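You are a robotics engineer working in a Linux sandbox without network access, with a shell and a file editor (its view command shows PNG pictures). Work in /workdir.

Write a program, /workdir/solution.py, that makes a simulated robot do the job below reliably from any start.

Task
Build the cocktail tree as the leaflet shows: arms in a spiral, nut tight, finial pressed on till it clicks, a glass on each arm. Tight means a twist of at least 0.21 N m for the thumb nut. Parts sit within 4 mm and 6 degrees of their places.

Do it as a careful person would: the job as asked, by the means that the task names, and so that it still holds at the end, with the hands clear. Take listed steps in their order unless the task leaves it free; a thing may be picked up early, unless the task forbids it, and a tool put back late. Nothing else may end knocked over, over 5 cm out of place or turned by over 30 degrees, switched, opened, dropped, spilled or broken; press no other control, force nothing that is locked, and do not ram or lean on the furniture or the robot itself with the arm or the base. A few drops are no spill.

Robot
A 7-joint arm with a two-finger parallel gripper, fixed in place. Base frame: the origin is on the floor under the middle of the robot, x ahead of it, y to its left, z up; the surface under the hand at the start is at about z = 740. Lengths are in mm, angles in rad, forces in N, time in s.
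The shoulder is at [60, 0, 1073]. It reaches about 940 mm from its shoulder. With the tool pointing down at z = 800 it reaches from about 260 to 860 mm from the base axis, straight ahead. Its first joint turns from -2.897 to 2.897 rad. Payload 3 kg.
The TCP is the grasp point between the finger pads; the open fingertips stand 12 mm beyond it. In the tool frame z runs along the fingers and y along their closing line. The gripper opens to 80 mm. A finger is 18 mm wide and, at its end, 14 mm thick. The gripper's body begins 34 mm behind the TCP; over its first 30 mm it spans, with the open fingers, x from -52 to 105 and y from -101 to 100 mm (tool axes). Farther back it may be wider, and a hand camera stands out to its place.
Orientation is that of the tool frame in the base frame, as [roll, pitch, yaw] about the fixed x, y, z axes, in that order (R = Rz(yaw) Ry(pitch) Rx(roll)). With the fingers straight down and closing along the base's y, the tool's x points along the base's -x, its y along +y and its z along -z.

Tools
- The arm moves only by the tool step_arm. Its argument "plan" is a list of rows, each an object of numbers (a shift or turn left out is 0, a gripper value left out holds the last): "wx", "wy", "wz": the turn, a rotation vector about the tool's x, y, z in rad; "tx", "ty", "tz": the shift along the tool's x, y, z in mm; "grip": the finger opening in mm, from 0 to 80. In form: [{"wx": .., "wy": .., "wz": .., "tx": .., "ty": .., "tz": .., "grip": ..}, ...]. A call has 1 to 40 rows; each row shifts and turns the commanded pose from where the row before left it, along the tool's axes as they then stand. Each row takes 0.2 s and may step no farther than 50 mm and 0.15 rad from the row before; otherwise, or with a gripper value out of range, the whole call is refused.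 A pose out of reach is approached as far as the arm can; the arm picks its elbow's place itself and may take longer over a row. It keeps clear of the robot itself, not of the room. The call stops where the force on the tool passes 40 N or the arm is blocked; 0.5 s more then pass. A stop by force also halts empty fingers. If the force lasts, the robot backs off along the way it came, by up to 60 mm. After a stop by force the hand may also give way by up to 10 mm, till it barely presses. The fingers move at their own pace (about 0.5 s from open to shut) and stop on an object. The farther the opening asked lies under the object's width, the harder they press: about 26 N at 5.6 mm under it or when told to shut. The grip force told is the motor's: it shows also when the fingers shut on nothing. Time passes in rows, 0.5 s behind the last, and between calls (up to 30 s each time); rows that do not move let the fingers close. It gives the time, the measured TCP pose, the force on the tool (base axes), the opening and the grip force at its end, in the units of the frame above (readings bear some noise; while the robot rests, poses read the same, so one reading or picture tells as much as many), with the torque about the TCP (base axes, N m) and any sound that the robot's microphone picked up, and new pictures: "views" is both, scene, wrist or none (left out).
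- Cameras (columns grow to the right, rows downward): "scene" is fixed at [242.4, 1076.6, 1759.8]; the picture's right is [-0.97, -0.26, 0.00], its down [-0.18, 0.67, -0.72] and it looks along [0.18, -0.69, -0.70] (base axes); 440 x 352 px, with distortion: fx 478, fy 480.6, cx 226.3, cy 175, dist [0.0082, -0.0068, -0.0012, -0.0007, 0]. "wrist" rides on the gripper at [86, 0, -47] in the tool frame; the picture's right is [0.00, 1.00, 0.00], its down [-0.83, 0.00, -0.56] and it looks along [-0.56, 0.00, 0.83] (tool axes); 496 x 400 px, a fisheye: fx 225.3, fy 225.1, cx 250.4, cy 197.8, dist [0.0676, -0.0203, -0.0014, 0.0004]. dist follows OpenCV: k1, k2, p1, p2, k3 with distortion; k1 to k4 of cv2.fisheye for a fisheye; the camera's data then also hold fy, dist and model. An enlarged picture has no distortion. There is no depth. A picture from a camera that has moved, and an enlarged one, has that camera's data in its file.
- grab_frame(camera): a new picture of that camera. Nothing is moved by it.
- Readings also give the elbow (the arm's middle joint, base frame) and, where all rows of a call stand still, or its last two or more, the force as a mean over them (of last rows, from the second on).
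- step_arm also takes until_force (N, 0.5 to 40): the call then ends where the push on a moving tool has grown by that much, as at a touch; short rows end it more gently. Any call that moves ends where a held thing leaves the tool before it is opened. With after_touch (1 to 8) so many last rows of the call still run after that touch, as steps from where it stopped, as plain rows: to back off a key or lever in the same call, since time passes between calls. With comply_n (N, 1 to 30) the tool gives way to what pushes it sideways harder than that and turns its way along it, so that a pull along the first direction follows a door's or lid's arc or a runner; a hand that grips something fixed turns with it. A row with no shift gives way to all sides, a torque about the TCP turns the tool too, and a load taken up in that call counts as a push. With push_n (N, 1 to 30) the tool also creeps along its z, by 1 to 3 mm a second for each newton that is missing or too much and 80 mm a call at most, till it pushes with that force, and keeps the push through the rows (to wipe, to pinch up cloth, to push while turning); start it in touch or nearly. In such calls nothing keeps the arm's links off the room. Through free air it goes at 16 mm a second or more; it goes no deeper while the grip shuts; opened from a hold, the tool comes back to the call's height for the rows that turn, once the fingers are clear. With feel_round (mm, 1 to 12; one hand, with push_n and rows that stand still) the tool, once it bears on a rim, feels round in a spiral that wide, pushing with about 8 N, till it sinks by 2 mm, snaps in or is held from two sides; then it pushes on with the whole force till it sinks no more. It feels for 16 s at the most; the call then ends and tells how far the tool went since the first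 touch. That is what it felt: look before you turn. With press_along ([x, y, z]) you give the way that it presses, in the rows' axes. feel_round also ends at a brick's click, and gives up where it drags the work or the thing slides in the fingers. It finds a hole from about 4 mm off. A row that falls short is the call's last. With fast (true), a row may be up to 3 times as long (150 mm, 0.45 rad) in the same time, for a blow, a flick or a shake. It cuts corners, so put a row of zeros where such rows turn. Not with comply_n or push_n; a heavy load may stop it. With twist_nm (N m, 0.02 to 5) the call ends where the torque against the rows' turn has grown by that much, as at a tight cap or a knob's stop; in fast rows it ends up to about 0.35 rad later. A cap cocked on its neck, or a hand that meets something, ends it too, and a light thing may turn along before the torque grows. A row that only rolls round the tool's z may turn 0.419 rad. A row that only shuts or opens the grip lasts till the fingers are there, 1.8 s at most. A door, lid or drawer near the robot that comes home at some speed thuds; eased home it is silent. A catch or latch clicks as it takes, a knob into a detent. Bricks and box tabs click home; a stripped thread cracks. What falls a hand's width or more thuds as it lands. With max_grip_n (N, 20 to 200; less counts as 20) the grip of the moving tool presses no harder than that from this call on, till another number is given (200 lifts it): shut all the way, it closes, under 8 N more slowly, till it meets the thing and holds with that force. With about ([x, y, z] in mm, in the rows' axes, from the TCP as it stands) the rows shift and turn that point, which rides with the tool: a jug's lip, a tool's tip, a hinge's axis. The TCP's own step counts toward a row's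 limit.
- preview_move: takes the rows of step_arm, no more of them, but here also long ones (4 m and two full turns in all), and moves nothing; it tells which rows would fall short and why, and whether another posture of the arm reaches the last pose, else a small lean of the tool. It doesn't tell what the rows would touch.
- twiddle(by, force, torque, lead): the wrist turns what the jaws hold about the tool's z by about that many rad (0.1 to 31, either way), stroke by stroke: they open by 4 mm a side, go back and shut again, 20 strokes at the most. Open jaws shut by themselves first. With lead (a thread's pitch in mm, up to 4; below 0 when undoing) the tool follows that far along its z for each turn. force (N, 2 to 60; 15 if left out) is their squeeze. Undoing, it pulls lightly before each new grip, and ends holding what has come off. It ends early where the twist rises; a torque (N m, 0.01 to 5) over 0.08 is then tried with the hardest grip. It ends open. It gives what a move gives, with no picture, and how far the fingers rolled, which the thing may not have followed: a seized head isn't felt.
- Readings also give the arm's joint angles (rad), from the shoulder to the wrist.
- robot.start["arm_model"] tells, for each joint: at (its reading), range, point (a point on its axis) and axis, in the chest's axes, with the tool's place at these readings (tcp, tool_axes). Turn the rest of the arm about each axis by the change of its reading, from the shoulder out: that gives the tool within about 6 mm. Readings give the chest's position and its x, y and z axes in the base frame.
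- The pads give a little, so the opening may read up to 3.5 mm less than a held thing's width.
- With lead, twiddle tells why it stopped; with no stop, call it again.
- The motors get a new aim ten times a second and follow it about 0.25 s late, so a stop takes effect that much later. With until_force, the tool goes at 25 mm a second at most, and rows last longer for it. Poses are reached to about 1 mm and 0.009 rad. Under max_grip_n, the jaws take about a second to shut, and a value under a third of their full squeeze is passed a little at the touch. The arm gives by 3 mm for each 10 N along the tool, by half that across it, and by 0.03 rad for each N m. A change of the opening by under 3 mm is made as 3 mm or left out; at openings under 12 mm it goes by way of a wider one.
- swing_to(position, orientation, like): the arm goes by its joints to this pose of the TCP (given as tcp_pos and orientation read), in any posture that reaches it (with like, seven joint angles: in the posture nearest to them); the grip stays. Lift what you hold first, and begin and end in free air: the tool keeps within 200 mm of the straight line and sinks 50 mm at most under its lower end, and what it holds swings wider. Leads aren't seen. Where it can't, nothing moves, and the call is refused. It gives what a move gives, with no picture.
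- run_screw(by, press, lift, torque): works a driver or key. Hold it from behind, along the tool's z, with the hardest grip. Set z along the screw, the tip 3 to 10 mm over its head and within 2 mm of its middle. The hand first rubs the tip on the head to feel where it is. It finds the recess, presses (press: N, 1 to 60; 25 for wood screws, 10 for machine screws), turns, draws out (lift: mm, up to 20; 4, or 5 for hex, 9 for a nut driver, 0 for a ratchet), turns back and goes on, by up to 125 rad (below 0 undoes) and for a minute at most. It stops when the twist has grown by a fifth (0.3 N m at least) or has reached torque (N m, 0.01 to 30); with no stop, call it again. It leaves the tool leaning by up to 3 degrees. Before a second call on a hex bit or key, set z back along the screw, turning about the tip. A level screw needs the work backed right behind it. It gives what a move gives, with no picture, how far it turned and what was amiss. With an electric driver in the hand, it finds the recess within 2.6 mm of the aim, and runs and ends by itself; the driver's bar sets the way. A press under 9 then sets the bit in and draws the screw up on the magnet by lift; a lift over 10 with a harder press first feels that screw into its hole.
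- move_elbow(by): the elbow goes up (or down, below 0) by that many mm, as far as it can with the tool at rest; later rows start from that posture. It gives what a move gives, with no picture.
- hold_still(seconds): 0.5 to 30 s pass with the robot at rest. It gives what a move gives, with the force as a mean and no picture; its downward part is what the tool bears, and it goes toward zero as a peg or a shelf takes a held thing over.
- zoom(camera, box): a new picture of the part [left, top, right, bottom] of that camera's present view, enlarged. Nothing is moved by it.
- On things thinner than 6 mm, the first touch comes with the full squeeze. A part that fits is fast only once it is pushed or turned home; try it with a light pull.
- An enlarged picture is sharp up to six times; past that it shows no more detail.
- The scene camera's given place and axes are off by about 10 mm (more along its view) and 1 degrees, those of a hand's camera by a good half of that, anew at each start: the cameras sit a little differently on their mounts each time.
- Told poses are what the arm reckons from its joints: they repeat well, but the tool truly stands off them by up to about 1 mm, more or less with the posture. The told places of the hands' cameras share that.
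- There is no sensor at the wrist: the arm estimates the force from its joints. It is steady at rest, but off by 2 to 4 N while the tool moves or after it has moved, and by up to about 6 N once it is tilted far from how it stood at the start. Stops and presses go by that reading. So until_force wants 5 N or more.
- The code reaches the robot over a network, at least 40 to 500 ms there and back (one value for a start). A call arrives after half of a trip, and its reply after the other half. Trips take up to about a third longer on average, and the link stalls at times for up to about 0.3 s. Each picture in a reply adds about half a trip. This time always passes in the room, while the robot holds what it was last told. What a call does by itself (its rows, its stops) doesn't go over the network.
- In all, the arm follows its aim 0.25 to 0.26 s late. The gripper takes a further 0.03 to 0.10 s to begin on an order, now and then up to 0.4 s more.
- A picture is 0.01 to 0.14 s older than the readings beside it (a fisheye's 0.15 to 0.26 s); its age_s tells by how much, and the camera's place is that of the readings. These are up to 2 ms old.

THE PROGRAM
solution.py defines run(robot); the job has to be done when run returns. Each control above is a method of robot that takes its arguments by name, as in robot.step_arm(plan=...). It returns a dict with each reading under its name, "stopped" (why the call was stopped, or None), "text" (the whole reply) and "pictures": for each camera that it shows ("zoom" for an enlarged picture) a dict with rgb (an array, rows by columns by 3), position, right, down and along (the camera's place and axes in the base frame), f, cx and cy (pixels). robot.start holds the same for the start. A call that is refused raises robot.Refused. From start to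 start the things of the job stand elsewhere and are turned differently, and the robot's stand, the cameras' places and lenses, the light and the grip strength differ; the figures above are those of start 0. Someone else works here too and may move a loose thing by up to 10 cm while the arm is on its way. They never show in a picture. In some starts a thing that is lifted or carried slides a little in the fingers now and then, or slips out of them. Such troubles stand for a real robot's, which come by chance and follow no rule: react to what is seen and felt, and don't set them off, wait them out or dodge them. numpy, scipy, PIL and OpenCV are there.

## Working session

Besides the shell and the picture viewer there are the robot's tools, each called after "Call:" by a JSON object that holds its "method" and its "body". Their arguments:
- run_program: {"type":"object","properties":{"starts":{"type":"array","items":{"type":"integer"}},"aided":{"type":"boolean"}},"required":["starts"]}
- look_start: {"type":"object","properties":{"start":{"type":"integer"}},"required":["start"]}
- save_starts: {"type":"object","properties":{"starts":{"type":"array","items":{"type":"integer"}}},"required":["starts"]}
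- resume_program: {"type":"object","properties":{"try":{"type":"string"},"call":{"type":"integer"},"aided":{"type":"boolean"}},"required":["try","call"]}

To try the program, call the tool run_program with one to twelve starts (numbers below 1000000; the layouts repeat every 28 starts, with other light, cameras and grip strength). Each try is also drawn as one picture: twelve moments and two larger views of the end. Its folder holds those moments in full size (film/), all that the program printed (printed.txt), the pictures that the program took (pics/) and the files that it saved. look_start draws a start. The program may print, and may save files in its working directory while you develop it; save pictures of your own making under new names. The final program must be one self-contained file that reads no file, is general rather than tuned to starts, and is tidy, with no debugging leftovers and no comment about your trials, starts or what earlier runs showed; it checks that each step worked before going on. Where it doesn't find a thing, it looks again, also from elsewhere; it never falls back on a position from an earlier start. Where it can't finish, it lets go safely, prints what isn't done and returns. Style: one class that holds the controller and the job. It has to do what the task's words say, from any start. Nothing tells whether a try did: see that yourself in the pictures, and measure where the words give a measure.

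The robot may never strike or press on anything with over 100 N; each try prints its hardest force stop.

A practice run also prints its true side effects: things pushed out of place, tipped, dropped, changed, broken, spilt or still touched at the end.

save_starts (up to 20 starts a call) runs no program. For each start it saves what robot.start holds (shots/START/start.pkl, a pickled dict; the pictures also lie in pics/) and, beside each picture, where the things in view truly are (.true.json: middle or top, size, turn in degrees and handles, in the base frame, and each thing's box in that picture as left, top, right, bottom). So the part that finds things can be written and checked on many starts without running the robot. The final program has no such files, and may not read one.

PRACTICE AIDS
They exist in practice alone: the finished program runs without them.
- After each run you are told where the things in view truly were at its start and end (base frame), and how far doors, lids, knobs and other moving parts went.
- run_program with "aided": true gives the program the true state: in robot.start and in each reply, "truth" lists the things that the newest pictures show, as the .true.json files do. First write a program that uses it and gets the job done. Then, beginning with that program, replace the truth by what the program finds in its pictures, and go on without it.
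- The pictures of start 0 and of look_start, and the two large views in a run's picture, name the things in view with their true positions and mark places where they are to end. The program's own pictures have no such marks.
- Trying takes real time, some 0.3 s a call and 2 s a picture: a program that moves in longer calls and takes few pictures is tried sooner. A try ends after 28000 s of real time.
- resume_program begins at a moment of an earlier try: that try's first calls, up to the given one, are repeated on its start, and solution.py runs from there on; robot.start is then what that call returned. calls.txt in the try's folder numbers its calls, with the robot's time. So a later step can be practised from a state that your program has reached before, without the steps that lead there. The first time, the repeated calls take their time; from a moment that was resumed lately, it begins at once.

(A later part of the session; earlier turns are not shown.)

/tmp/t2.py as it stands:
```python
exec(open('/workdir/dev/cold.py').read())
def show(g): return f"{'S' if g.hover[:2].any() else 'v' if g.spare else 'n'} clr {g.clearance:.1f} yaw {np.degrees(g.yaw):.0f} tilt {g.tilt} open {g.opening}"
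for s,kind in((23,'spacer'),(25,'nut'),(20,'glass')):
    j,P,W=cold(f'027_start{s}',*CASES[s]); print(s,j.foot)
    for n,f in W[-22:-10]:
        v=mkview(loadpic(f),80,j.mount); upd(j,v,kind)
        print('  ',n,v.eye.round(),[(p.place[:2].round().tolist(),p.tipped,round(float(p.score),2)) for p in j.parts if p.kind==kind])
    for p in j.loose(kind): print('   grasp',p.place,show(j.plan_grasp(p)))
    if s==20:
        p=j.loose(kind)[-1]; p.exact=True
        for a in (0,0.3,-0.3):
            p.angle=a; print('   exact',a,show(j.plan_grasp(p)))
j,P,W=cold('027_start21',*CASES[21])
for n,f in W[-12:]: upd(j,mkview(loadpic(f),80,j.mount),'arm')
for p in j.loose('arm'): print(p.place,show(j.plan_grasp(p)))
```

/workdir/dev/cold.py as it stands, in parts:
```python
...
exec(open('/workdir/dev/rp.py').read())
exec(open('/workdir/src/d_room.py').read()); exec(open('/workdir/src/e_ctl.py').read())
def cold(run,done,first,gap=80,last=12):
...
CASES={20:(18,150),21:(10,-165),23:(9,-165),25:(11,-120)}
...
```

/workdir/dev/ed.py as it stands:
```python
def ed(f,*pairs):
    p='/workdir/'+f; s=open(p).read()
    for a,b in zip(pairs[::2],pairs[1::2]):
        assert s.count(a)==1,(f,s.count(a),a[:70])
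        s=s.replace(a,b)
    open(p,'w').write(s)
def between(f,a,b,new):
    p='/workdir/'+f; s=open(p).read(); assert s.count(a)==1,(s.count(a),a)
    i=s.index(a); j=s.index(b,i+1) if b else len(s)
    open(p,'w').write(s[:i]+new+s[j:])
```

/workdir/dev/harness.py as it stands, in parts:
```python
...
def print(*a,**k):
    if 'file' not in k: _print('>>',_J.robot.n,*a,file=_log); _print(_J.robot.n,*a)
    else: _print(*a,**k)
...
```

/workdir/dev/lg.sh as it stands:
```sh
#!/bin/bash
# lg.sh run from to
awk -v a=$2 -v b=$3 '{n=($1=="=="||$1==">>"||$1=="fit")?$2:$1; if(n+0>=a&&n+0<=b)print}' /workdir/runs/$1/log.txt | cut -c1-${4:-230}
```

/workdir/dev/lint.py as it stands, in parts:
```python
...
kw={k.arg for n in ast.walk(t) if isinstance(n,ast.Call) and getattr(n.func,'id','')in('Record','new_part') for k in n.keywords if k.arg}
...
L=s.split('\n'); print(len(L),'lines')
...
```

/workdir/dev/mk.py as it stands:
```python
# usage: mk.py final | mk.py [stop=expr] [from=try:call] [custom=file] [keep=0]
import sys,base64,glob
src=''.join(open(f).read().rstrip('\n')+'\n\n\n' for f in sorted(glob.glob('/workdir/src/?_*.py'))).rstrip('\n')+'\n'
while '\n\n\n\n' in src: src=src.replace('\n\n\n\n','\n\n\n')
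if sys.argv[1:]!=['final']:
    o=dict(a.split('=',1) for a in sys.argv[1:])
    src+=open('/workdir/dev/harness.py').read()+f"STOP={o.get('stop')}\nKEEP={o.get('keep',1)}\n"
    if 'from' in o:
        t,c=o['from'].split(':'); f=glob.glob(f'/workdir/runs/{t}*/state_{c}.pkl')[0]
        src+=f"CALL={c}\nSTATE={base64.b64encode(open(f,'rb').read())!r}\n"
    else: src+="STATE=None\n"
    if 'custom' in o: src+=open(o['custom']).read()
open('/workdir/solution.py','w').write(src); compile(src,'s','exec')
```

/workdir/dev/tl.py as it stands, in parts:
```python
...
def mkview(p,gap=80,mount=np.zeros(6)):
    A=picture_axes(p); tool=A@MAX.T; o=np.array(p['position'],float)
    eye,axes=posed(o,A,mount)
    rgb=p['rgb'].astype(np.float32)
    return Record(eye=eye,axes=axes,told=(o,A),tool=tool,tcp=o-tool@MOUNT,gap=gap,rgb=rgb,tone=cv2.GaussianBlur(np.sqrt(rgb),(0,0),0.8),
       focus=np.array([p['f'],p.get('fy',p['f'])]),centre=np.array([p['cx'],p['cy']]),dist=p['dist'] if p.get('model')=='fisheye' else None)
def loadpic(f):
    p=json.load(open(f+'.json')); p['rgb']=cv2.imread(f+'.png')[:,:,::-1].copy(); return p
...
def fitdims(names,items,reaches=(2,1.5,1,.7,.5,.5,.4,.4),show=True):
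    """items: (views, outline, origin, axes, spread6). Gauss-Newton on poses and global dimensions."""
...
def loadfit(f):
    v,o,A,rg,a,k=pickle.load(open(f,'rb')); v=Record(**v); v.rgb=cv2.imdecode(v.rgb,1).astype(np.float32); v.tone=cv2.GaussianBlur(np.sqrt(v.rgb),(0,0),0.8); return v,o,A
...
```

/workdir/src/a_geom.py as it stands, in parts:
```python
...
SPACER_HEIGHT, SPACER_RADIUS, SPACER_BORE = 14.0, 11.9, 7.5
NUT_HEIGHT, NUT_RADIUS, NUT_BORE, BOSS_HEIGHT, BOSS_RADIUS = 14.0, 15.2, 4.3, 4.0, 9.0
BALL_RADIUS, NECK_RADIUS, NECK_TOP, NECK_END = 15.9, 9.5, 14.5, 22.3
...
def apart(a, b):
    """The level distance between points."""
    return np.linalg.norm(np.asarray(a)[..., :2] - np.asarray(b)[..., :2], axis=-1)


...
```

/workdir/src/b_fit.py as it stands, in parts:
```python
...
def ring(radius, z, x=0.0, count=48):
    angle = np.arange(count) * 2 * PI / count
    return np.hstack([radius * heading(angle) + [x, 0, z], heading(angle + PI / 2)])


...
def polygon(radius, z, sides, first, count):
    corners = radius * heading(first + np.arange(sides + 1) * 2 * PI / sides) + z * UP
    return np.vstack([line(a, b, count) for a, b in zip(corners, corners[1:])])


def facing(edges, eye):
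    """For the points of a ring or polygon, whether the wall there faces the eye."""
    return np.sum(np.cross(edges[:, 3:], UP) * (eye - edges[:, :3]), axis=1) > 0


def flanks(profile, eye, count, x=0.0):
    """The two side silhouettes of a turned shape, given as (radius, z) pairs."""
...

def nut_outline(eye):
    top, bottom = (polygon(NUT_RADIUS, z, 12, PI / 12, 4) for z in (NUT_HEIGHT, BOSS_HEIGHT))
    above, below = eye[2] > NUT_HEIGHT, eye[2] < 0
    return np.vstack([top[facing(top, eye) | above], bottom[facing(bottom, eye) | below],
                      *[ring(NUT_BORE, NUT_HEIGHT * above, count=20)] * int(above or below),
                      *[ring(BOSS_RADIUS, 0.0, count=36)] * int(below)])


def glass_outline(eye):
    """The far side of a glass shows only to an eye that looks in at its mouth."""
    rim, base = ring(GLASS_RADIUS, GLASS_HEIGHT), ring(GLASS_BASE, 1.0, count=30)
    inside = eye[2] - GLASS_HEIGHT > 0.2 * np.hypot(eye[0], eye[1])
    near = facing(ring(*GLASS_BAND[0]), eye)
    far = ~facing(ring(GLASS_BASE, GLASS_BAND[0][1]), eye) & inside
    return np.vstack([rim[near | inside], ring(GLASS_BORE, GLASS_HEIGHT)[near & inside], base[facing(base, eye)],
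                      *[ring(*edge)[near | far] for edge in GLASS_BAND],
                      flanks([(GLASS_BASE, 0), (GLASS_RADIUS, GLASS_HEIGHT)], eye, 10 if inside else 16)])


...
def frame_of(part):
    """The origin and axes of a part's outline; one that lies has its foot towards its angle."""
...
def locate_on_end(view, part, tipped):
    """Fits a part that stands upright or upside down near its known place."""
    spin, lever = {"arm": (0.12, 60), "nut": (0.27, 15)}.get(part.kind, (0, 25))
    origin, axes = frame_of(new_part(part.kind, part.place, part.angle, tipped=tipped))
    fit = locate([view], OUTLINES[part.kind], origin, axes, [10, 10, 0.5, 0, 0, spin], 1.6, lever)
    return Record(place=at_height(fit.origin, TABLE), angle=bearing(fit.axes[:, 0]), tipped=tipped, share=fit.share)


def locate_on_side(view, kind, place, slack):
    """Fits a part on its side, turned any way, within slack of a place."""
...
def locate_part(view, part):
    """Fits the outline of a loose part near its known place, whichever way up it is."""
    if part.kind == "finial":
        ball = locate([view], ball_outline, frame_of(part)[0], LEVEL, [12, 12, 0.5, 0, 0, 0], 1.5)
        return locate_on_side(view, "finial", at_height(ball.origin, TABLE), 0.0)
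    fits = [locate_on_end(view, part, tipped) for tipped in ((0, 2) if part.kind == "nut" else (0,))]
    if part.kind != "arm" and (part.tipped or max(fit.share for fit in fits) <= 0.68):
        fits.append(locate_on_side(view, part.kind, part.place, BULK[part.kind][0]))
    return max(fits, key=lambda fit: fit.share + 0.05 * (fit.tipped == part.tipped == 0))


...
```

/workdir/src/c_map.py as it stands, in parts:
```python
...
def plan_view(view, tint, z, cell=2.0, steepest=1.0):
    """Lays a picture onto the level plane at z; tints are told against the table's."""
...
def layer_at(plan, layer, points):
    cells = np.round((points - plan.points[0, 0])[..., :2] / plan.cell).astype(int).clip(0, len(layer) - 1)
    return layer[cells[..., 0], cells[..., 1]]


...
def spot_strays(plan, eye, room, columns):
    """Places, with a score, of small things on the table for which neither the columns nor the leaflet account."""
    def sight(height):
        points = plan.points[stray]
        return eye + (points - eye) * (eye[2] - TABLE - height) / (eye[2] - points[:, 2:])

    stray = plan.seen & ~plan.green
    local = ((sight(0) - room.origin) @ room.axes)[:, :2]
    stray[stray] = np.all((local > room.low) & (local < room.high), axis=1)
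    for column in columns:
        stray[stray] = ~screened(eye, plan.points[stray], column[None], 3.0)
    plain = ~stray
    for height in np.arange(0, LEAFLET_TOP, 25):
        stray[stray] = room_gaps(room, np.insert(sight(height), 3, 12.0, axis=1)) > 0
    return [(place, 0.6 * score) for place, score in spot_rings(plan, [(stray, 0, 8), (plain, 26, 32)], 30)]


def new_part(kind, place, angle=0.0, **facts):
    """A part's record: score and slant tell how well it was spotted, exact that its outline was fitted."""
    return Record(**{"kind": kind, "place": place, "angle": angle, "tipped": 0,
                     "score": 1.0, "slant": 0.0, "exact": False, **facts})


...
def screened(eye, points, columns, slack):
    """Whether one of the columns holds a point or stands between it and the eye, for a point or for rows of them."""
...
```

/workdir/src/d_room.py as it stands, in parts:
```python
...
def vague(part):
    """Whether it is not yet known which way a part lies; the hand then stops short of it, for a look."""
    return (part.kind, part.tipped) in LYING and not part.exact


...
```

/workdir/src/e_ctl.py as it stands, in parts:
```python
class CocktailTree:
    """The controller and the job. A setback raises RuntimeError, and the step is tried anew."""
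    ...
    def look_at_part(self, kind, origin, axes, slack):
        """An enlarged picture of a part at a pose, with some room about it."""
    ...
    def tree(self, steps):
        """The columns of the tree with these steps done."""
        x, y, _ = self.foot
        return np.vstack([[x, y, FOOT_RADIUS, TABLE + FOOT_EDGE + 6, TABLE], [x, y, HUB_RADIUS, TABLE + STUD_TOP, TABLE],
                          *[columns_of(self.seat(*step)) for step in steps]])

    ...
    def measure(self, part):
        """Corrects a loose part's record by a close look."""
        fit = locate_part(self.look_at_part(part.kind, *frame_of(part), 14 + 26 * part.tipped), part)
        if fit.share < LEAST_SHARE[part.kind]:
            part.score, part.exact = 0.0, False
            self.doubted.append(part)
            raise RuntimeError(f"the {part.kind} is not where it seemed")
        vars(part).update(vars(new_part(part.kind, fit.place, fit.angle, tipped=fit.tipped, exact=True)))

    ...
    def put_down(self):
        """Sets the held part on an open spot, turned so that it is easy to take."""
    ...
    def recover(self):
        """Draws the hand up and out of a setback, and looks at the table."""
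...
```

View /workdir/v/t19.png

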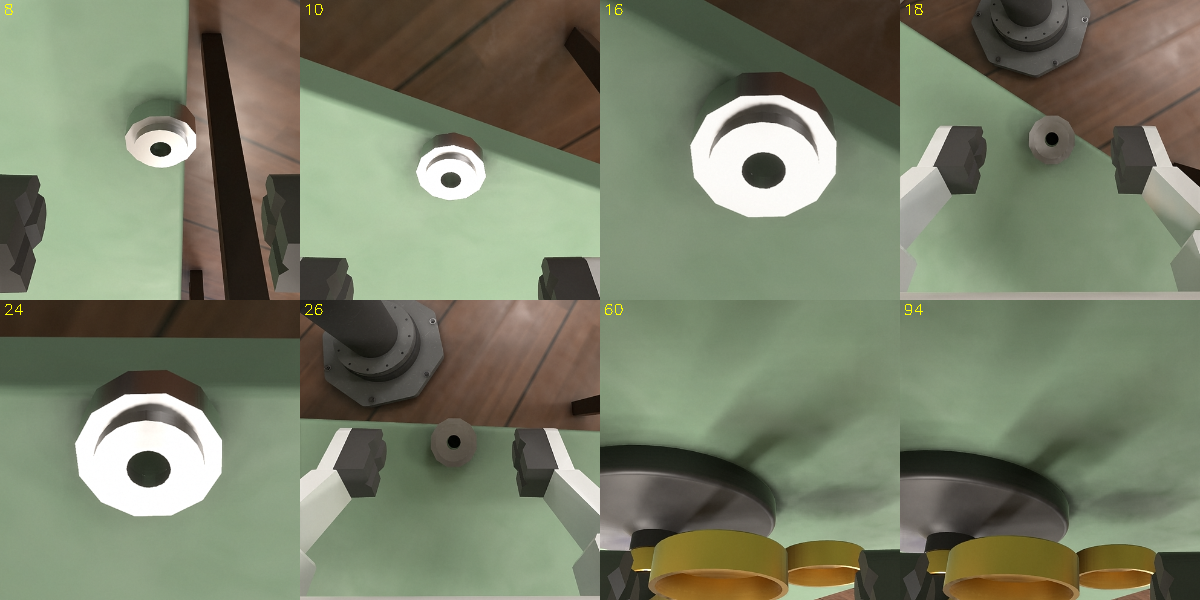

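```bash
cd /workdir && cat > /tmp/e6.py <<'E'
exec(open('/workdir/dev/ed.py').read())
between('src/b_fit.py','def nut_outline','def glass_outline','''def nut_outline(eye):
    """The boss under the nut shows only to an eye that is aside of the axis, and not far above."""
    top, bottom = (polygon(NUT_RADIUS, z, 12, PI / 12, 4) for z in (NUT_HEIGHT, BOSS_HEIGHT))
    rise = np.arctan2(eye[2] - NUT_HEIGHT / 2, np.hypot(eye[0], eye[1]))
    boss, root = ring(BOSS_RADIUS, 0.0, count=30), ring(BOSS_RADIUS, BOSS_HEIGHT, count=30)
    shoulders = [flanks([(radius, low), (radius, high)], eye, count) for radius, low, high, count in (
        (NUT_RADIUS - 0.2, BOSS_HEIGHT, NUT_HEIGHT, 8), (BOSS_RADIUS, 0, BOSS_HEIGHT, 3))]
    return np.vstack([top[facing(top, eye) | (rise > 0.1)], bottom[facing(bottom, eye) | (rise < -0.1)],
                      *[ring(NUT_BORE, NUT_HEIGHT * (rise > 0), count=20)] * int(abs(rise) > 0.25),
                      boss[facing(boss, eye) & (-1.35 < rise < 0.6)], root[facing(root, eye) & (-1.35 < rise < -0.25)],
                      *shoulders * int(abs(rise) < 0.5)])


''')
ed('src/b_fit.py','fit.share + 0.05 * (fit.tipped == part.tipped == 0))','fit.share + 0.05 * (fit.tipped == part.tipped and not vague(part)))')
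ed('src/e_ctl.py','''        fit = locate_part(self.look_at_part(part.kind, *frame_of(part), 14 + 26 * part.tipped), part)
        if fit.share < LEAST_SHARE[part.kind]:
''','''        slack = 14 + BULK[part.kind][0] * (part.tipped and not part.exact)
        fit = locate_part(self.look_at_part(part.kind, *frame_of(part), slack), part)
        confirms = part.exact and fit.tipped == part.tipped and apart(fit.place, part.place) < 3
        if fit.share < LEAST_SHARE[part.kind] - 0.12 * confirms:
''')
E
python3 /tmp/e6.py; cat > /tmp/t6.py <<'E'
exec(open('/workdir/dev/cold.py').read())
V={n:loadfit(f'/workdir/runs/028_start25/fits/{n:03d}_nut.pkl')[0] for n in (8,10,16,18,24,26)}
BOSS_RADIUS=11.0
p=new_part('nut',np.array([111.5,431.2,740]),0.)
items=[]
for n in (8,10,16,24):
    f=locate_on_end(V[n],p,2); q=new_part('nut',f.place,f.angle,tipped=2); items.append(([V[n]],nut_outline,*frame_of(q),[3,3,.3,0,0,.2]))
fitdims(['BOSS_RADIUS'],items,(1,.7,.5,.4))
for n,v in V.items():
    print(n,[round(float(f.share),2) for f in (locate_on_end(v,p,0),locate_on_end(v,p,2),locate_on_side(v,'nut',p.place,15))])
for s,pts in((25,[(113,431),(471,248),(760,-103)]),(23,[(478,-123)])):
  j,P,W=cold(f'027_start{s}',*CASES[s])
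  for pt in pts:
    o=[]
    for n,f in W[-22:-12]:
        v=mkview(loadpic(f),80,j.mount); pl=plan_view(v,j.tint,TABLE+8); c=np.array([*pt,748.])
        if apart(c,v.eye)<480 and not screened(v.eye,c,j.tree(j.built),3):
            r=c+ring(5,0,count=8)[:,:3]; o.append([round(float(np.median(layer_at(pl,l,r))),2) for l in(pl.red,pl.blue,pl.light)])
    print(pt,o)
E
python3 /tmp/t6.py
```

```text
{'BOSS_RADIUS': '11.10±0.06'}
8 [0.53, 0.84, 0.44]
10 [0.46, 0.89, 0.31]
16 [0.52, 0.93, 0.38]
18 [0.66, 0.84, 0.34]
24 [0.5, 0.95, 0.35]
26 [0.51, 0.77, 0.33]
(113, 431) [[0.18, 0.16, -0.18], [0.0, 0.0, 0.03], [0.17, 0.13, -0.27], [0.17, 0.16, -0.15], [0.18, 0.15, -0.07], [0.18, 0.14, -0.08], [0.14, 0.18, 0.24]]
(471, 248) [[0.0, 0.0, 0.11], [0.02, -0.02, -0.19], [0.01, -0.01, 0.03], [0.02, 0.0, -0.04]]
(760, -103) [[0.07, -0.02, -0.03], [0.08, -0.0, -0.09], [0.0, 0.0, 0.04]]
(478, -123) [[0.12, 0.05, -1.19], [0.14, 0.07, -1.15], [0.11, 0.01, -1.49], [0.16, 0.09, -1.05], [0.22, -0.01, -1.04]]
```

```bash
cd /workdir && cat > /tmp/e7.py <<'E'
exec(open('/workdir/dev/ed.py').read())
ed('src/a_geom.py','4.3, 4.0, 9.0','4.3, 4.0, 11.1')
ed('src/c_map.py','    stray = plan.seen & ~plan.green\n','    stray = plan.seen & (~plan.green | (plan.red + plan.blue > 0.18))\n',
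'column[None], 3.0)\n    plain = ~stray\n','column[None], 4.0)\n    plain = ~stray\n    stray &= apart(plan.points, eye) < 410\n')
E
python3 /tmp/e7.py && timeout 400 python3 /tmp/t4.py 2>&1 | tail -2 | cut -c1-900;  timeout 170 python3 /tmp/t2.py | grep -v "^   [0-9]" | head -5; python3 dev/mk.py custom=dev/c5.py
```

```text
380 4
[('023_start0', 302, [610.0, 145.0], 0.51), ('023_start0', 302, [584.0, 231.0], 0.45), ('023_start13', 355, [594.0, -207.0], 0.45), ('023_start16', 202, [163.0, 796.0], 0.38)]
23 [508.54 -24.32 740.  ]
   grasp [ 478.08 -123.4   740.  ] S clr 3.7 yaw -135 tilt -0.8 open 45
25 [427.21 341.59 740.  ]
   grasp [112.72 431.9  740.  ] n clr 22.2 yaw 45 tilt 0.0 open 50
20 [ 393.34 -327.06  740.  ]
```

```bash
cd /workdir && dev/lg.sh 029_start23 0 45 165 | grep -v "travel<look_out\|^== " | head -60 | cut -c1-150
```

```text
1 t897 travel<bring_camera<refind_tree p[538.5, 14.7, 1050.4] F[0.3, 0.1, -1.1] Mz0.0 g80.1 e29 q[ 0.5  0.1 -0.8]  
   fit 2 foot refind_tree share 0.86 at [508.79 -24.54 740.13] d[ 0.25 -0.22  0.13] w[ 0. -0.  0.]
   fit 2 arm refind_tree share 0.83 at [509.04 -24.44 874.1 ] d[ 0.16 -0.22  0.1 ] w[0.  1.7 0.2]
11 t934 travel<reach_for<take p[462.9, -171.3, 913.7] F[0.6, -1.2, -0.6] Mz0.22 g45.1 e-8 q[ 0.2  0.5 -2.2]  
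13 t944 travel<reach_for<take p[422.1, -176.6, 770.1] F[0.4, -2.1, 0.3] Mz0.28 g45.1 e-68 q[0.2 1.4 0.3]  
   fit 14 spacer locate_on_end share 0.36 at [ 478.21 -123.61  740.  ] d[ 1.66 -1.15  0.  ] w[ 0. -0.  0.]
   fit 14 spacer locate_on_side share 0.91 at [ 475.03 -131.65  751.83] d[-0.07  0.03  1.01] w[-4. -1.  0.]
15 t947 close_in<grab<shift p[437.2, -160.1, 766.0] F[0.9, -0.9, -0.1] Mz0.35 g45.1 e-71 q[0.3 1.6 0.3]  
16 t950 close_in<grab<shift p[475.3, -127.0, 758.6] F[0.3, -1.8, 0.4] Mz0.31 g45.1 e-82 q[0.3 1.7 0.3]  
17 t951 close_in<grab<shift p[473.6, -128.1, 757.0] F[0.3, -1.1, 0.0] Mz0.2 g45.1 e-84 q[0.3 1.7 0.2]  
18 t953 set_grip<pinch<grab p[473.6, -128.0, 757.0] F[0.0, -1.1, 0.0] Mz0.2 g26.2 e-84 q[0.3 1.7 0.2]  
19 t955 grab<shift<take p[420.6, -173.8, 769.5] F[0.6, -0.9, 0.3] Mz0.1 g26.2 e-70 q[0.2 1.5 0.3]  
20 t964 travel<put_down<shift p[390.1, 209.8, 833.2] F[3.2, 0.5, 0.1] Mz-0.18 g26.2 e-40 q[ 0.9 -1.2 -0.4]  
21 t964 travel<put_down<shift p[390.0, 210.4, 799.0] F[2.9, -0.1, -0.3] Mz-0.15 g26.2 e-55 q[ 0.8 -1.3 -0.3]  
22 t967 lower_to<put_down<shift p[390.1, 210.0, 756.6] F[1.7, 0.7, 1.4] Mz-0.03 g26.2 e-68 q[ 0.7 -1.4 -0.2] stopped in row 9: the force on the tool c
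23 t969 set_grip<release<put_down p[390.1, 210.0, 756.6] F[2.2, 0.4, 0.8] Mz-0.03 g45.1 e-68 q[ 0.7 -1.4 -0.2]  
24 t970 rise<put_down<shift p[389.4, 209.5, 826.2] F[2.9, 0.8, 0.2] Mz-0.11 g45.1 e-43 q[ 0.9 -1.3 -0.3]  
25 t972 travel<unwind<reach_for p[413.7, 225.3, 1050.6] F[2.2, -0.2, -1.0] Mz0.11 g45.1 e50 q[ 0.4  0.2 -1.8]  
26 t974 unwind<reach_for<take p[414.2, 225.4, 1050.0] F[1.9, -0.1, -0.7] Mz0.07 g45.1 e1 q[ 0.   0.  -1.6]  
27 t980 travel<reach_for<take p[396.6, 204.7, 915.6] F[1.7, 0.4, -1.6] Mz0.12 g45.1 e-14 q[0.1 0.5 0.5]  
29 t982 travel<reach_for<take p[396.5, 205.0, 821.7] F[1.7, 0.5, -1.3] Mz0.19 g45.1 e-34 q[0.1 0.5 0.4]  
   fit 30 spacer locate_on_end share 0.38 at [397.07 203.59 739.99] d[-3.39  0.81 -0.01] w[ 0. -0. -0.]
   fit 30 spacer locate_on_side share 0.85 at [387.88 208.23 751.82] d[-0.08  1.14  0.16] w[ 3.5 -1.  -0. ]
   fit 30 spacer locate_on_side share 0.85 at [387.86 208.17 751.81] d[-0.09 -0.61  0.1 ] w[-11.2  -1.    0. ]
   fit 30 spacer locate_on_side share 0.88 at [387.89 208.26 751.84] d[-0.06  1.64  1.87] w[18.3 -1.  -0. ]
31 t984 close_in<grab<shift p[395.8, 204.1, 802.4] F[1.0, 0.2, -1.2] Mz0.03 g45.1 e-38 q[0.2 0.5 0.4]  
32 t987 close_in<grab<shift p[395.7, 203.9, 761.0] F[1.5, 0.4, -1.8] Mz0.19 g45.1 e-47 q[0.2 0.5 0.4]  
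33 t988 close_in<grab<shift p[397.4, 203.4, 756.5] F[1.4, 0.1, -2.1] Mz0.22 g45.1 e-48 q[0.2 0.5 0.4]  
34 t989 set_grip<pinch<grab p[397.2, 203.4, 756.5] F[1.3, 0.0, -1.8] Mz0.22 g23.1 e-48 q[0.2 0.5 0.4]  
35 t997 travel<put_down<shift p[391.9, 206.7, 803.6] F[1.7, -0.2, -1.8] Mz0.03 g23.1 e-46 q[ 0.4  0.5 -2.5]  
36 t1000 lower_to<put_down<shift p[391.7, 206.5, 758.6] F[1.5, 0.7, -0.1] Mz0.08 g23.1 e-66 q[ 0.4  0.4 -2.5] stopped in row 9: the force on the tool 
37 t1001 set_grip<release<put_down p[391.6, 206.5, 758.6] F[1.4, 0.5, -0.5] Mz0.07 g45.1 e-66 q[ 0.4  0.4 -2.5]  
38 t1002 rise<put_down<shift p[391.7, 207.1, 828.0] F[0.7, 0.0, -2.4] Mz0.07 g45.1 e-36 q[ 0.4  0.5 -2.5]  
39 t1005 travel<reach_for<take p[394.6, 207.4, 915.2] F[0.3, -0.9, -0.9] Mz0.04 g45.1 e33 q[ 0.5  0.2 -2.1]  
41 t1008 travel<reach_for<take p[394.7, 206.7, 818.5] F[0.8, 0.3, 0.7] Mz0.09 g45.1 e-30 q[ 0.5 -0.3 -1.8]  
   fit 42 spacer locate_on_end share 0.93 at [393.28 205.43 740.24] d[-0.71 -0.91  0.24] w[-0.  0.  0.]
43 t1010 close_in<grab<take p[393.5, 206.1, 799.0] F[1.6, 0.1, -0.8] Mz0.0 g45.1 e-40 q[ 0.4 -0.4 -1.7]  
44 t1013 close_in<grab<take p[393.1, 206.3, 757.7] F[0.4, -0.2, -1.1] Mz0.13 g45.1 e-46 q[ 0.2 -0.6 -1.6]  
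45 t1014 close_in<grab<take p[393.4, 205.1, 753.1] F[0.5, 0.2, -0.7] Mz0.09 g45.1 e-45 q[ 0.2 -0.6 -1.6]  
```

Call:
{"method": "resume_program", "body": {"try": "027_start25", "call": 450}}

```text
start 25: the program ran to its end; ended at 1148 s after 60 calls; force stops 0; side effects: none; picture: runs/032_start25/film.png
truly, at the start (base frame, mm): tree arm middle [100.0, 696.0, 746.0], turned 87.0 degrees; banded shooter glass middle [638.0, 31.0, 768.0], turned -96.0 degrees; tree spacer middle [602.0, -122.0, 747.0], turned 131.0 degrees; tree arm middle [273.0, 343.0, 746.0], turned -61.0 degrees; banded shooter glass middle [510.0, 4.0, 768.0], turned -3.0 degrees; tree spacer middle [642.0, 171.0, 747.0], turned 36.0 degrees; tree arm middle [199.0, 511.0, 746.0], turned -142.0 degrees; banded shooter glass middle [735.0, -76.0, 768.0], turned -22.0 degrees; tree spacer middle [319.0, 208.0, 747.0], turned -63.0 degrees; tree arm middle [280.0, 772.0, 746.0], turned -85.0 degrees; banded shooter glass middle [476.0, 124.0, 768.0], turned -79.0 degrees; tree spacer middle [539.0, 173.0, 747.0], turned 77.0 degrees; tree arm middle [406.0, 706.0, 746.0], turned 21.0 degrees; banded shooter glass middle [387.0, 156.0, 768.0], turned 126.0 degrees; tree spacer middle [492.0, -88.0, 747.0], turned 110.0 degrees; tree arm middle [388.0, 566.0, 746.0], turned 63.0 degrees
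truly, at the end (base frame, mm): tree arm middle [402.0, 386.0, 880.0], turned 119.0 degrees; banded shooter glass middle [638.0, 31.0, 768.0], turned -96.0 degrees; tree spacer middle [427.0, 342.0, 893.0], turned -173.0 degrees; tree arm middle [402.0, 298.0, 776.0], turned -120.0 degrees; banded shooter glass middle [510.0, 4.0, 768.0], turned -3.0 degrees; tree spacer middle [427.0, 342.0, 841.0], turned 151.0 degrees; tree arm middle [477.0, 342.0, 828.0], turned 0.0 degrees; banded shooter glass middle [735.0, -76.0, 768.0], turned -22.0 degrees; tree spacer middle [427.0, 342.0, 789.0], turned -14.0 degrees; tree arm middle [452.0, 386.0, 854.0], turned 60.0 degrees; banded shooter glass middle [476.0, 124.0, 768.0], turned -79.0 degrees; tree spacer middle [427.0, 342.0, 815.0], turned -60.0 degrees; tree arm middle [376.0, 342.0, 906.0], turned 180.0 degrees; banded shooter glass middle [387.0, 156.0, 768.0], turned 126.0 degrees; tree spacer middle [427.0, 342.0, 867.0], turned 33.0 degrees; tree arm middle [452.0, 298.0, 802.0], turned -60.0 degrees
57 DONE ('nut', 5)
```

```bash
cd /workdir && dev/lg.sh 032_start25 0 75 150 | grep -v "travel<look_out\|^== \|travel<reach_for\|rise<\|close_in" | head -60
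```

```text
1 t900 travel<bring_camera<refind_tree p[431.5, 379.9, 1049.9] F[-0.7, 0.6, -0.6] Mz0.21 g80.0 e-1 q[-0.1 -0.  -0.8]  
   fit 2 foot refind_tree share 0.81 at [427.15 341.7  740.05] d[-0.06  0.11  0.05] w[-0. -0. -0.]
   fit 2 arm refind_tree share 0.80 at [427.27 342.66 900.48] d[-0.13 -0.96  0.48] w[0.  6.9 0.8]
   fit 8 nut locate_on_end share 0.52 at [111.13 429.   739.67] d[ 0.83 -4.99 -0.33] w[-0.  -0.   1.8]
   fit 8 nut locate_on_end share 0.82 at [109.63 431.73 754.32] d[ 0.67 -2.26 -0.32] w[-0.   0.  -2.1]
   fit 10 nut locate_on_end share 0.64 at [110.23 431.84 739.84] d[-0.6  -0.09 -0.16] w[-0.  -0.  -0.5]
   fit 10 nut locate_on_end share 0.98 at [110.21 431.69 753.85] d[0.57 0.06 0.15] w[-0.  -0.   0.3]
14 t921 set_grip<pinch<grab p[108.6, 435.0, 755.9] F[-2.6, 1.9, 0.8] Mz0.25 g27.3 e20 q[ 0.1 -0.5 -0.2]  
15 t928 travel<put_down<shift p[158.4, 466.3, 806.9] F[-0.8, 0.7, 0.1] Mz0.06 g27.3 e-69 q[ 0.5 -0.3 -3. ]  
16 t930 lower_to<put_down<shift p[158.1, 465.9, 763.3] F[-1.7, 0.7, 0.9] Mz0.19 g27.0 e-78 q[ 0.5 -0.4 -2.9] stopped in row 9: the force on the tool c
17 t931 set_grip<release<put_down p[158.2, 465.9, 763.3] F[-1.4, 0.5, 0.6] Mz0.2 g50.2 e-78 q[ 0.5 -0.4 -2.9]  
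   fit 22 nut locate_on_end share 0.89 at [159.85 487.86 740.08] d[0.89 0.77 0.08] w[  0.   0. -13.]
26 t944 set_grip<pinch<grab p[159.7, 488.1, 757.3] F[-0.2, 0.8, -0.6] Mz0.02 g27.3 e-67 q[ 0.3 -0.5 -2.7]  
27 t951 travel<bring_camera<over_stud p[476.2, 379.7, 985.6] F[-0.1, 1.8, -1.7] Mz0.19 g27.3 e4 q[-0.1  0.  -0. ]  
   fit 28 stud over_stud share 0.99 at [427.28 341.62 740.02] d[ 0.13 -0.08  0.02] w[-0.  0. -0.]
29 t952 over_stud<fit_nut<_p p[426.3, 339.7, 985.5] F[2.0, 2.3, -1.6] Mz0.2 g27.3 e-1 q[-0.1 -0.   0. ]  
   fit 30 nut look_in_hand share 0.83 at [426.73 339.51 969.13] d[-0.43  0.03  0.92] w[ 0.5 -0.3 -0. ]
31 t954 settle<align<over_stud p[426.4, 339.9, 961.3] F[0.8, 2.1, -0.5] Mz0.17 g27.3 e-0 q[-0.1  0.   0. ]  
32 t955 settle<align<over_stud p[426.1, 341.3, 960.3] F[0.5, -0.5, -0.8] Mz0.02 g27.3 e1 q[-0.1  0.   0. ]  
33 t956 settle<align<over_stud p[427.0, 342.0, 959.8] F[0.1, 0.6, -1.3] Mz0.07 g27.3 e0 q[-0.1  0.   0. ]  
34 t958 lower_to<sink<fit_nut p[427.3, 342.1, 936.1] F[1.2, 1.8, 2.1] Mz0.1 g27.3 e2 q[-0.1  0.  -0. ] stopped in row 6: the force on the tool changed
35 t959 set_grip<release<let_go p[427.2, 342.1, 936.1] F[0.8, 2.0, 1.3] Mz0.13 g50.2 e2 q[-0.1  0.  -0. ]  
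   fit 37 nut find_on_tree share 0.91 at [427.52 341.9  917.68] d[-0.25 -0.27  1.68] w[ 0.  -0.   3.5]
38 t961 travel<tighten<_p p[427.1, 342.1, 994.8] F[1.2, 1.1, -0.4] Mz0.09 g50.2 e-0 q[-0.1 -0.   0. ]  
39 t964 settle<tighten<_p p[427.6, 341.6, 934.5] F[0.5, 1.0, 1.1] Mz0.01 g50.2 e1 q[-0.1  0.  -0. ]  
40 t1024 tighten<_p<_run_code p[427.5, 341.6, 930.8] F[0.3, 1.0, -0.1] Mz0.11 g42.5 e-5 q[ 0.2 -0.   1.3]  ['fingers rolled: 17.0', 'strokes: 7']
41 t1084 tighten<_p<_run_code p[427.1, 341.8, 926.9] F[0.0, 1.5, 0.1] Mz0.06 g42.5 e-7 q[ 0.3 -0.   1.7]  ['fingers rolled: 16.057', 'strokes: 6']
42 t1126 tighten<_p<_run_code p[427.1, 341.5, 925.9] F[0.2, -0.5, 0.5] Mz0.07 g42.5 e-11 q[ 0.4 -0.1 -0.4] the twist at the wrist rose to the torque a
43 t1127 tighten<_p p[427.0, 341.5, 929.2] F[-0.8, -0.4, -0.8] Mz0.1 g42.5 e-10 q[ 0.4 -0.1 -0.4]  
44 t1128 set_grip<twist_stood<_tw2 p[427.0, 341.5, 929.1] F[-0.8, -0.3, -0.9] Mz0.09 g50.5 e-10 q[ 0.4 -0.1 -0.4]  
45 t1130 torque<twist_stood<_tw2 p[427.0, 341.5, 929.1] F[-0.4, -0.4, -0.4] Mz-0.01 g50.5 e-9 q[ 0.4 -0.1 -0.4]  
46 t1131 torque<twist_stood<_tw2 p[426.9, 341.4, 929.0] F[0.8, 0.5, -0.5] Mz0.13 g50.5 e-10 q[ 0.4 -0.1 -0.3]  
47 t1132 torque<twist_stood<_tw2 p[426.9, 341.4, 929.0] F[0.6, -0.1, -0.7] Mz0.13 g50.5 e-10 q[ 0.4 -0.1 -0.3]  
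48 t1134 set_grip<twist_stood<_tw2 p[426.8, 341.4, 929.0] F[0.6, -0.5, -0.7] Mz0.36 g27.9 e-10 q[ 0.4 -0.1 -0.3]  
49 t1135 torque<twist_stood<_tw2 p[426.9, 341.4, 929.0] F[0.6, -0.9, -0.4] Mz0.58 g27.9 e-10 q[ 0.4 -0.1 -0.3]  
50 t1137 torque<twist_stood<_tw2 p[426.9, 341.5, 929.0] F[0.4, -0.5, 0.1] Mz0.53 g28.2 e-10 q[ 0.4 -0.1 -0.3]  
51 t1138 torque<twist_stood<_tw2 p[427.0, 341.6, 929.1] F[0.8, 0.0, -0.2] Mz0.51 g28.2 e-10 q[ 0.4 -0.1 -0.2]  
52 t1139 torque<twist_stood<_tw2 p[427.0, 341.7, 929.1] F[0.7, 0.5, -0.8] Mz0.48 g28.5 e-10 q[ 0.4 -0.1 -0.2]  
53 t1141 torque<twist_stood<_tw2 p[427.0, 341.7, 929.1] F[0.7, -0.1, -0.8] Mz0.47 g28.8 e-10 q[ 0.4 -0.1 -0.2]  
54 t1142 torque<twist_stood<_tw2 p[427.1, 341.8, 929.1] F[0.8, -0.3, -1.0] Mz0.43 g28.8 e-10 q[ 0.4 -0.1 -0.2]  
TWIST 0.42
55 t1143 set_grip<release<let_go p[427.1, 341.8, 929.0] F[0.5, -0.2, -0.9] Mz0.04 g49.9 e-10 q[ 0.4 -0.1 -0.2]  
   fit 57 nut find_on_tree share 0.95 at [427.44 341.64 911.43] d[-0.16 -0.01 -4.57] w[ 0.  -0.  13.6]
>> 57 DONE ('nut', 5)
60 t1148 travel<withdraw<_p p[338.5, 258.7, 1059.5] F[0.2, 0.8, -1.5] Mz0.06 g79.7 e56 q[ 0.3  0.2 -0.2]  
```

```bash
cd /workdir && df -h /workdir | tail -1 && cat > dev/c6.py <<'E'
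SEED=1
_call=CocktailTree.call; _D={}
def _dropping(j,control,**kw):
    h=j.held
    if control=='step_arm' and h is not None and not h.astray and sys._getframe(2).f_code.co_name=='travel' and len(kw['plan'])>3:
        if not _D:
            r=_D['r']=np.random.default_rng(int(abs(j.foot[1]))//5+1000*SEED)
            _D['at']={('arm',r.integers(6)),('spacer',r.integers(5)),('nut',5),('finial',5),('glass',r.integers(6))}
        step=STEPS[len(j.built)]
        if step in _D['at']:
            _D['at'].remove(step); rows=kw['plan']; k=_D['r'].integers(1,len(rows)-1)
            rows=[dict(r) for r in rows[:k+2]]; rows[k]['grip']=min(80.,j.gap+16)
            _call(j,'step_arm',plan=rows); print('DROP',*step,f'row {k}/{len(kw["plan"])} r {apart(j.tcp,j.foot):.0f} z {j.tcp[2]-TABLE:.0f}')
            _call(j,'step_arm',plan=[{'grip':0.}]); j.reply=dict(j.reply,stopped='dropped'); return j.reply
    return _call(j,control,**kw)
CocktailTree.call=_dropping
_p0=CocktailTree.persist
def _p1(j,action,*a):
    try: return _p0(j,action,*a)
    except RuntimeError as e:
        if action.__name__=='do_step' and a[0] in('nut','finial'):
            print('GAVE UP',*a); j.recover(); j.at_tree=False
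            if j.held is not None: j.put_down()
            j.built.append(a)
            if a[0]=='nut': j.built.append(('finial',5)); raise
        else: raise
CocktailTree.persist=_p1
_pr=print; _last=[None]
def print(*a,**k):
    if 'file' in k: return _pr(*a,**k)
    t=' '.join(map(str,a)).replace('Setback: ','').replace('the ','')
    if t!=_last[0] and 'slipped' not in t: _pr(t[:70])
    else: L('>>',_J.robot.n,t)
    _last[0]=t
E
python3 dev/mk.py custom=dev/c6.py && python3 dev/lint.py
```

```text
/dev/vda        252G  4.4G   77G   6% /
unused top ['run']
unused methods ['__init__', 'fit_arm', 'fit_spacer', 'fit_nut', 'fit_finial', 'fit_glass']
unused attrs set()
unused fields []
UNDEFINED run {'CALL'}
shadows run {'_J'}
unused local _p1 {'e'}
unused local fit_spacer {'_seat'}
undefined self set()
1866 lines
1124 121 return np.vstack([[x, y, FOOT_RADIUS, TABLE + FOOT_EDGE + 6, TABLE], [x, y, HUB_RADIUS, TABLE + STUD_TOP, TABLE],
1243 123 blind = screened(position + hover + hand_axes(yaw, tilt) @ CAMERA_PLACE, part.place + 8 * UP, columns, 6.0)
1756 144 _STD=('time_s','tcp_pos','orientation','ft_force','moment','finger_gap','grip_force','joint angles','elbow','chest','joints allow','mean force')
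1770 138 names=[n for n in names if n not in('call','follow','move','persist','build','run','do_step','w','<module>','custom')][:3]
1772 276 L(f"{s.n} t{r['time_s']:.0f} {'<'.join(names)} p{r['tcp_pos']} F{r['ft_force']} Mz{r['moment'][2]} g{r['finger_gap']} e{(r['elbow']-SHOULDER)@heading(bearing(r['tcp_pos']-SHOULDER)+PI/2):.0f} q{np.round(r['joint angles'][2::2],1)}",r['stopped'] or '',ex or '')
1790 135 L(f'   fit {_J.robot.n} {name} {sys._getframe(1).f_code.co_name} share {r.share:.2f} at {r.origin} d{d} w{np.round(w*57.3,1)}')
1791 133 cv2.imwrite(f'fits/{_J.robot.n:03d}_{name}.jpg',_draw(views[0],[(outline,r.origin,r.axes)],f'{r.share:.2f} {np.round(d,1)}'))
1804 211 L('mount',self.mount*[1,1,1,57,57,57],'foot',self.foot,'first',np.degrees(self.first_angle),'room',self.room.low,self.room.high,np.degrees(bearing(self.room.axes[:,0])),self.room.walls,self.room.leaflet)
1822 152 _J=CocktailTree.__new__(CocktailTree); vars(_J).update(pickle.loads(base64.b64decode(STATE))); _J.robot=Spy(robot,CALL); _J.fell_short=False
1836 130 if control=='step_arm' and h is not None and not h.astray and sys._getframe(2).f_code.co_name=='travel' and len(kw['plan'])>3:
1844 142 _call(j,'step_arm',plan=rows); print('DROP',*step,f'row {k}/{len(kw["plan"])} r {apart(j.tcp,j.foot):.0f} z {j.tcp[2]-TABLE:.0f}')
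```

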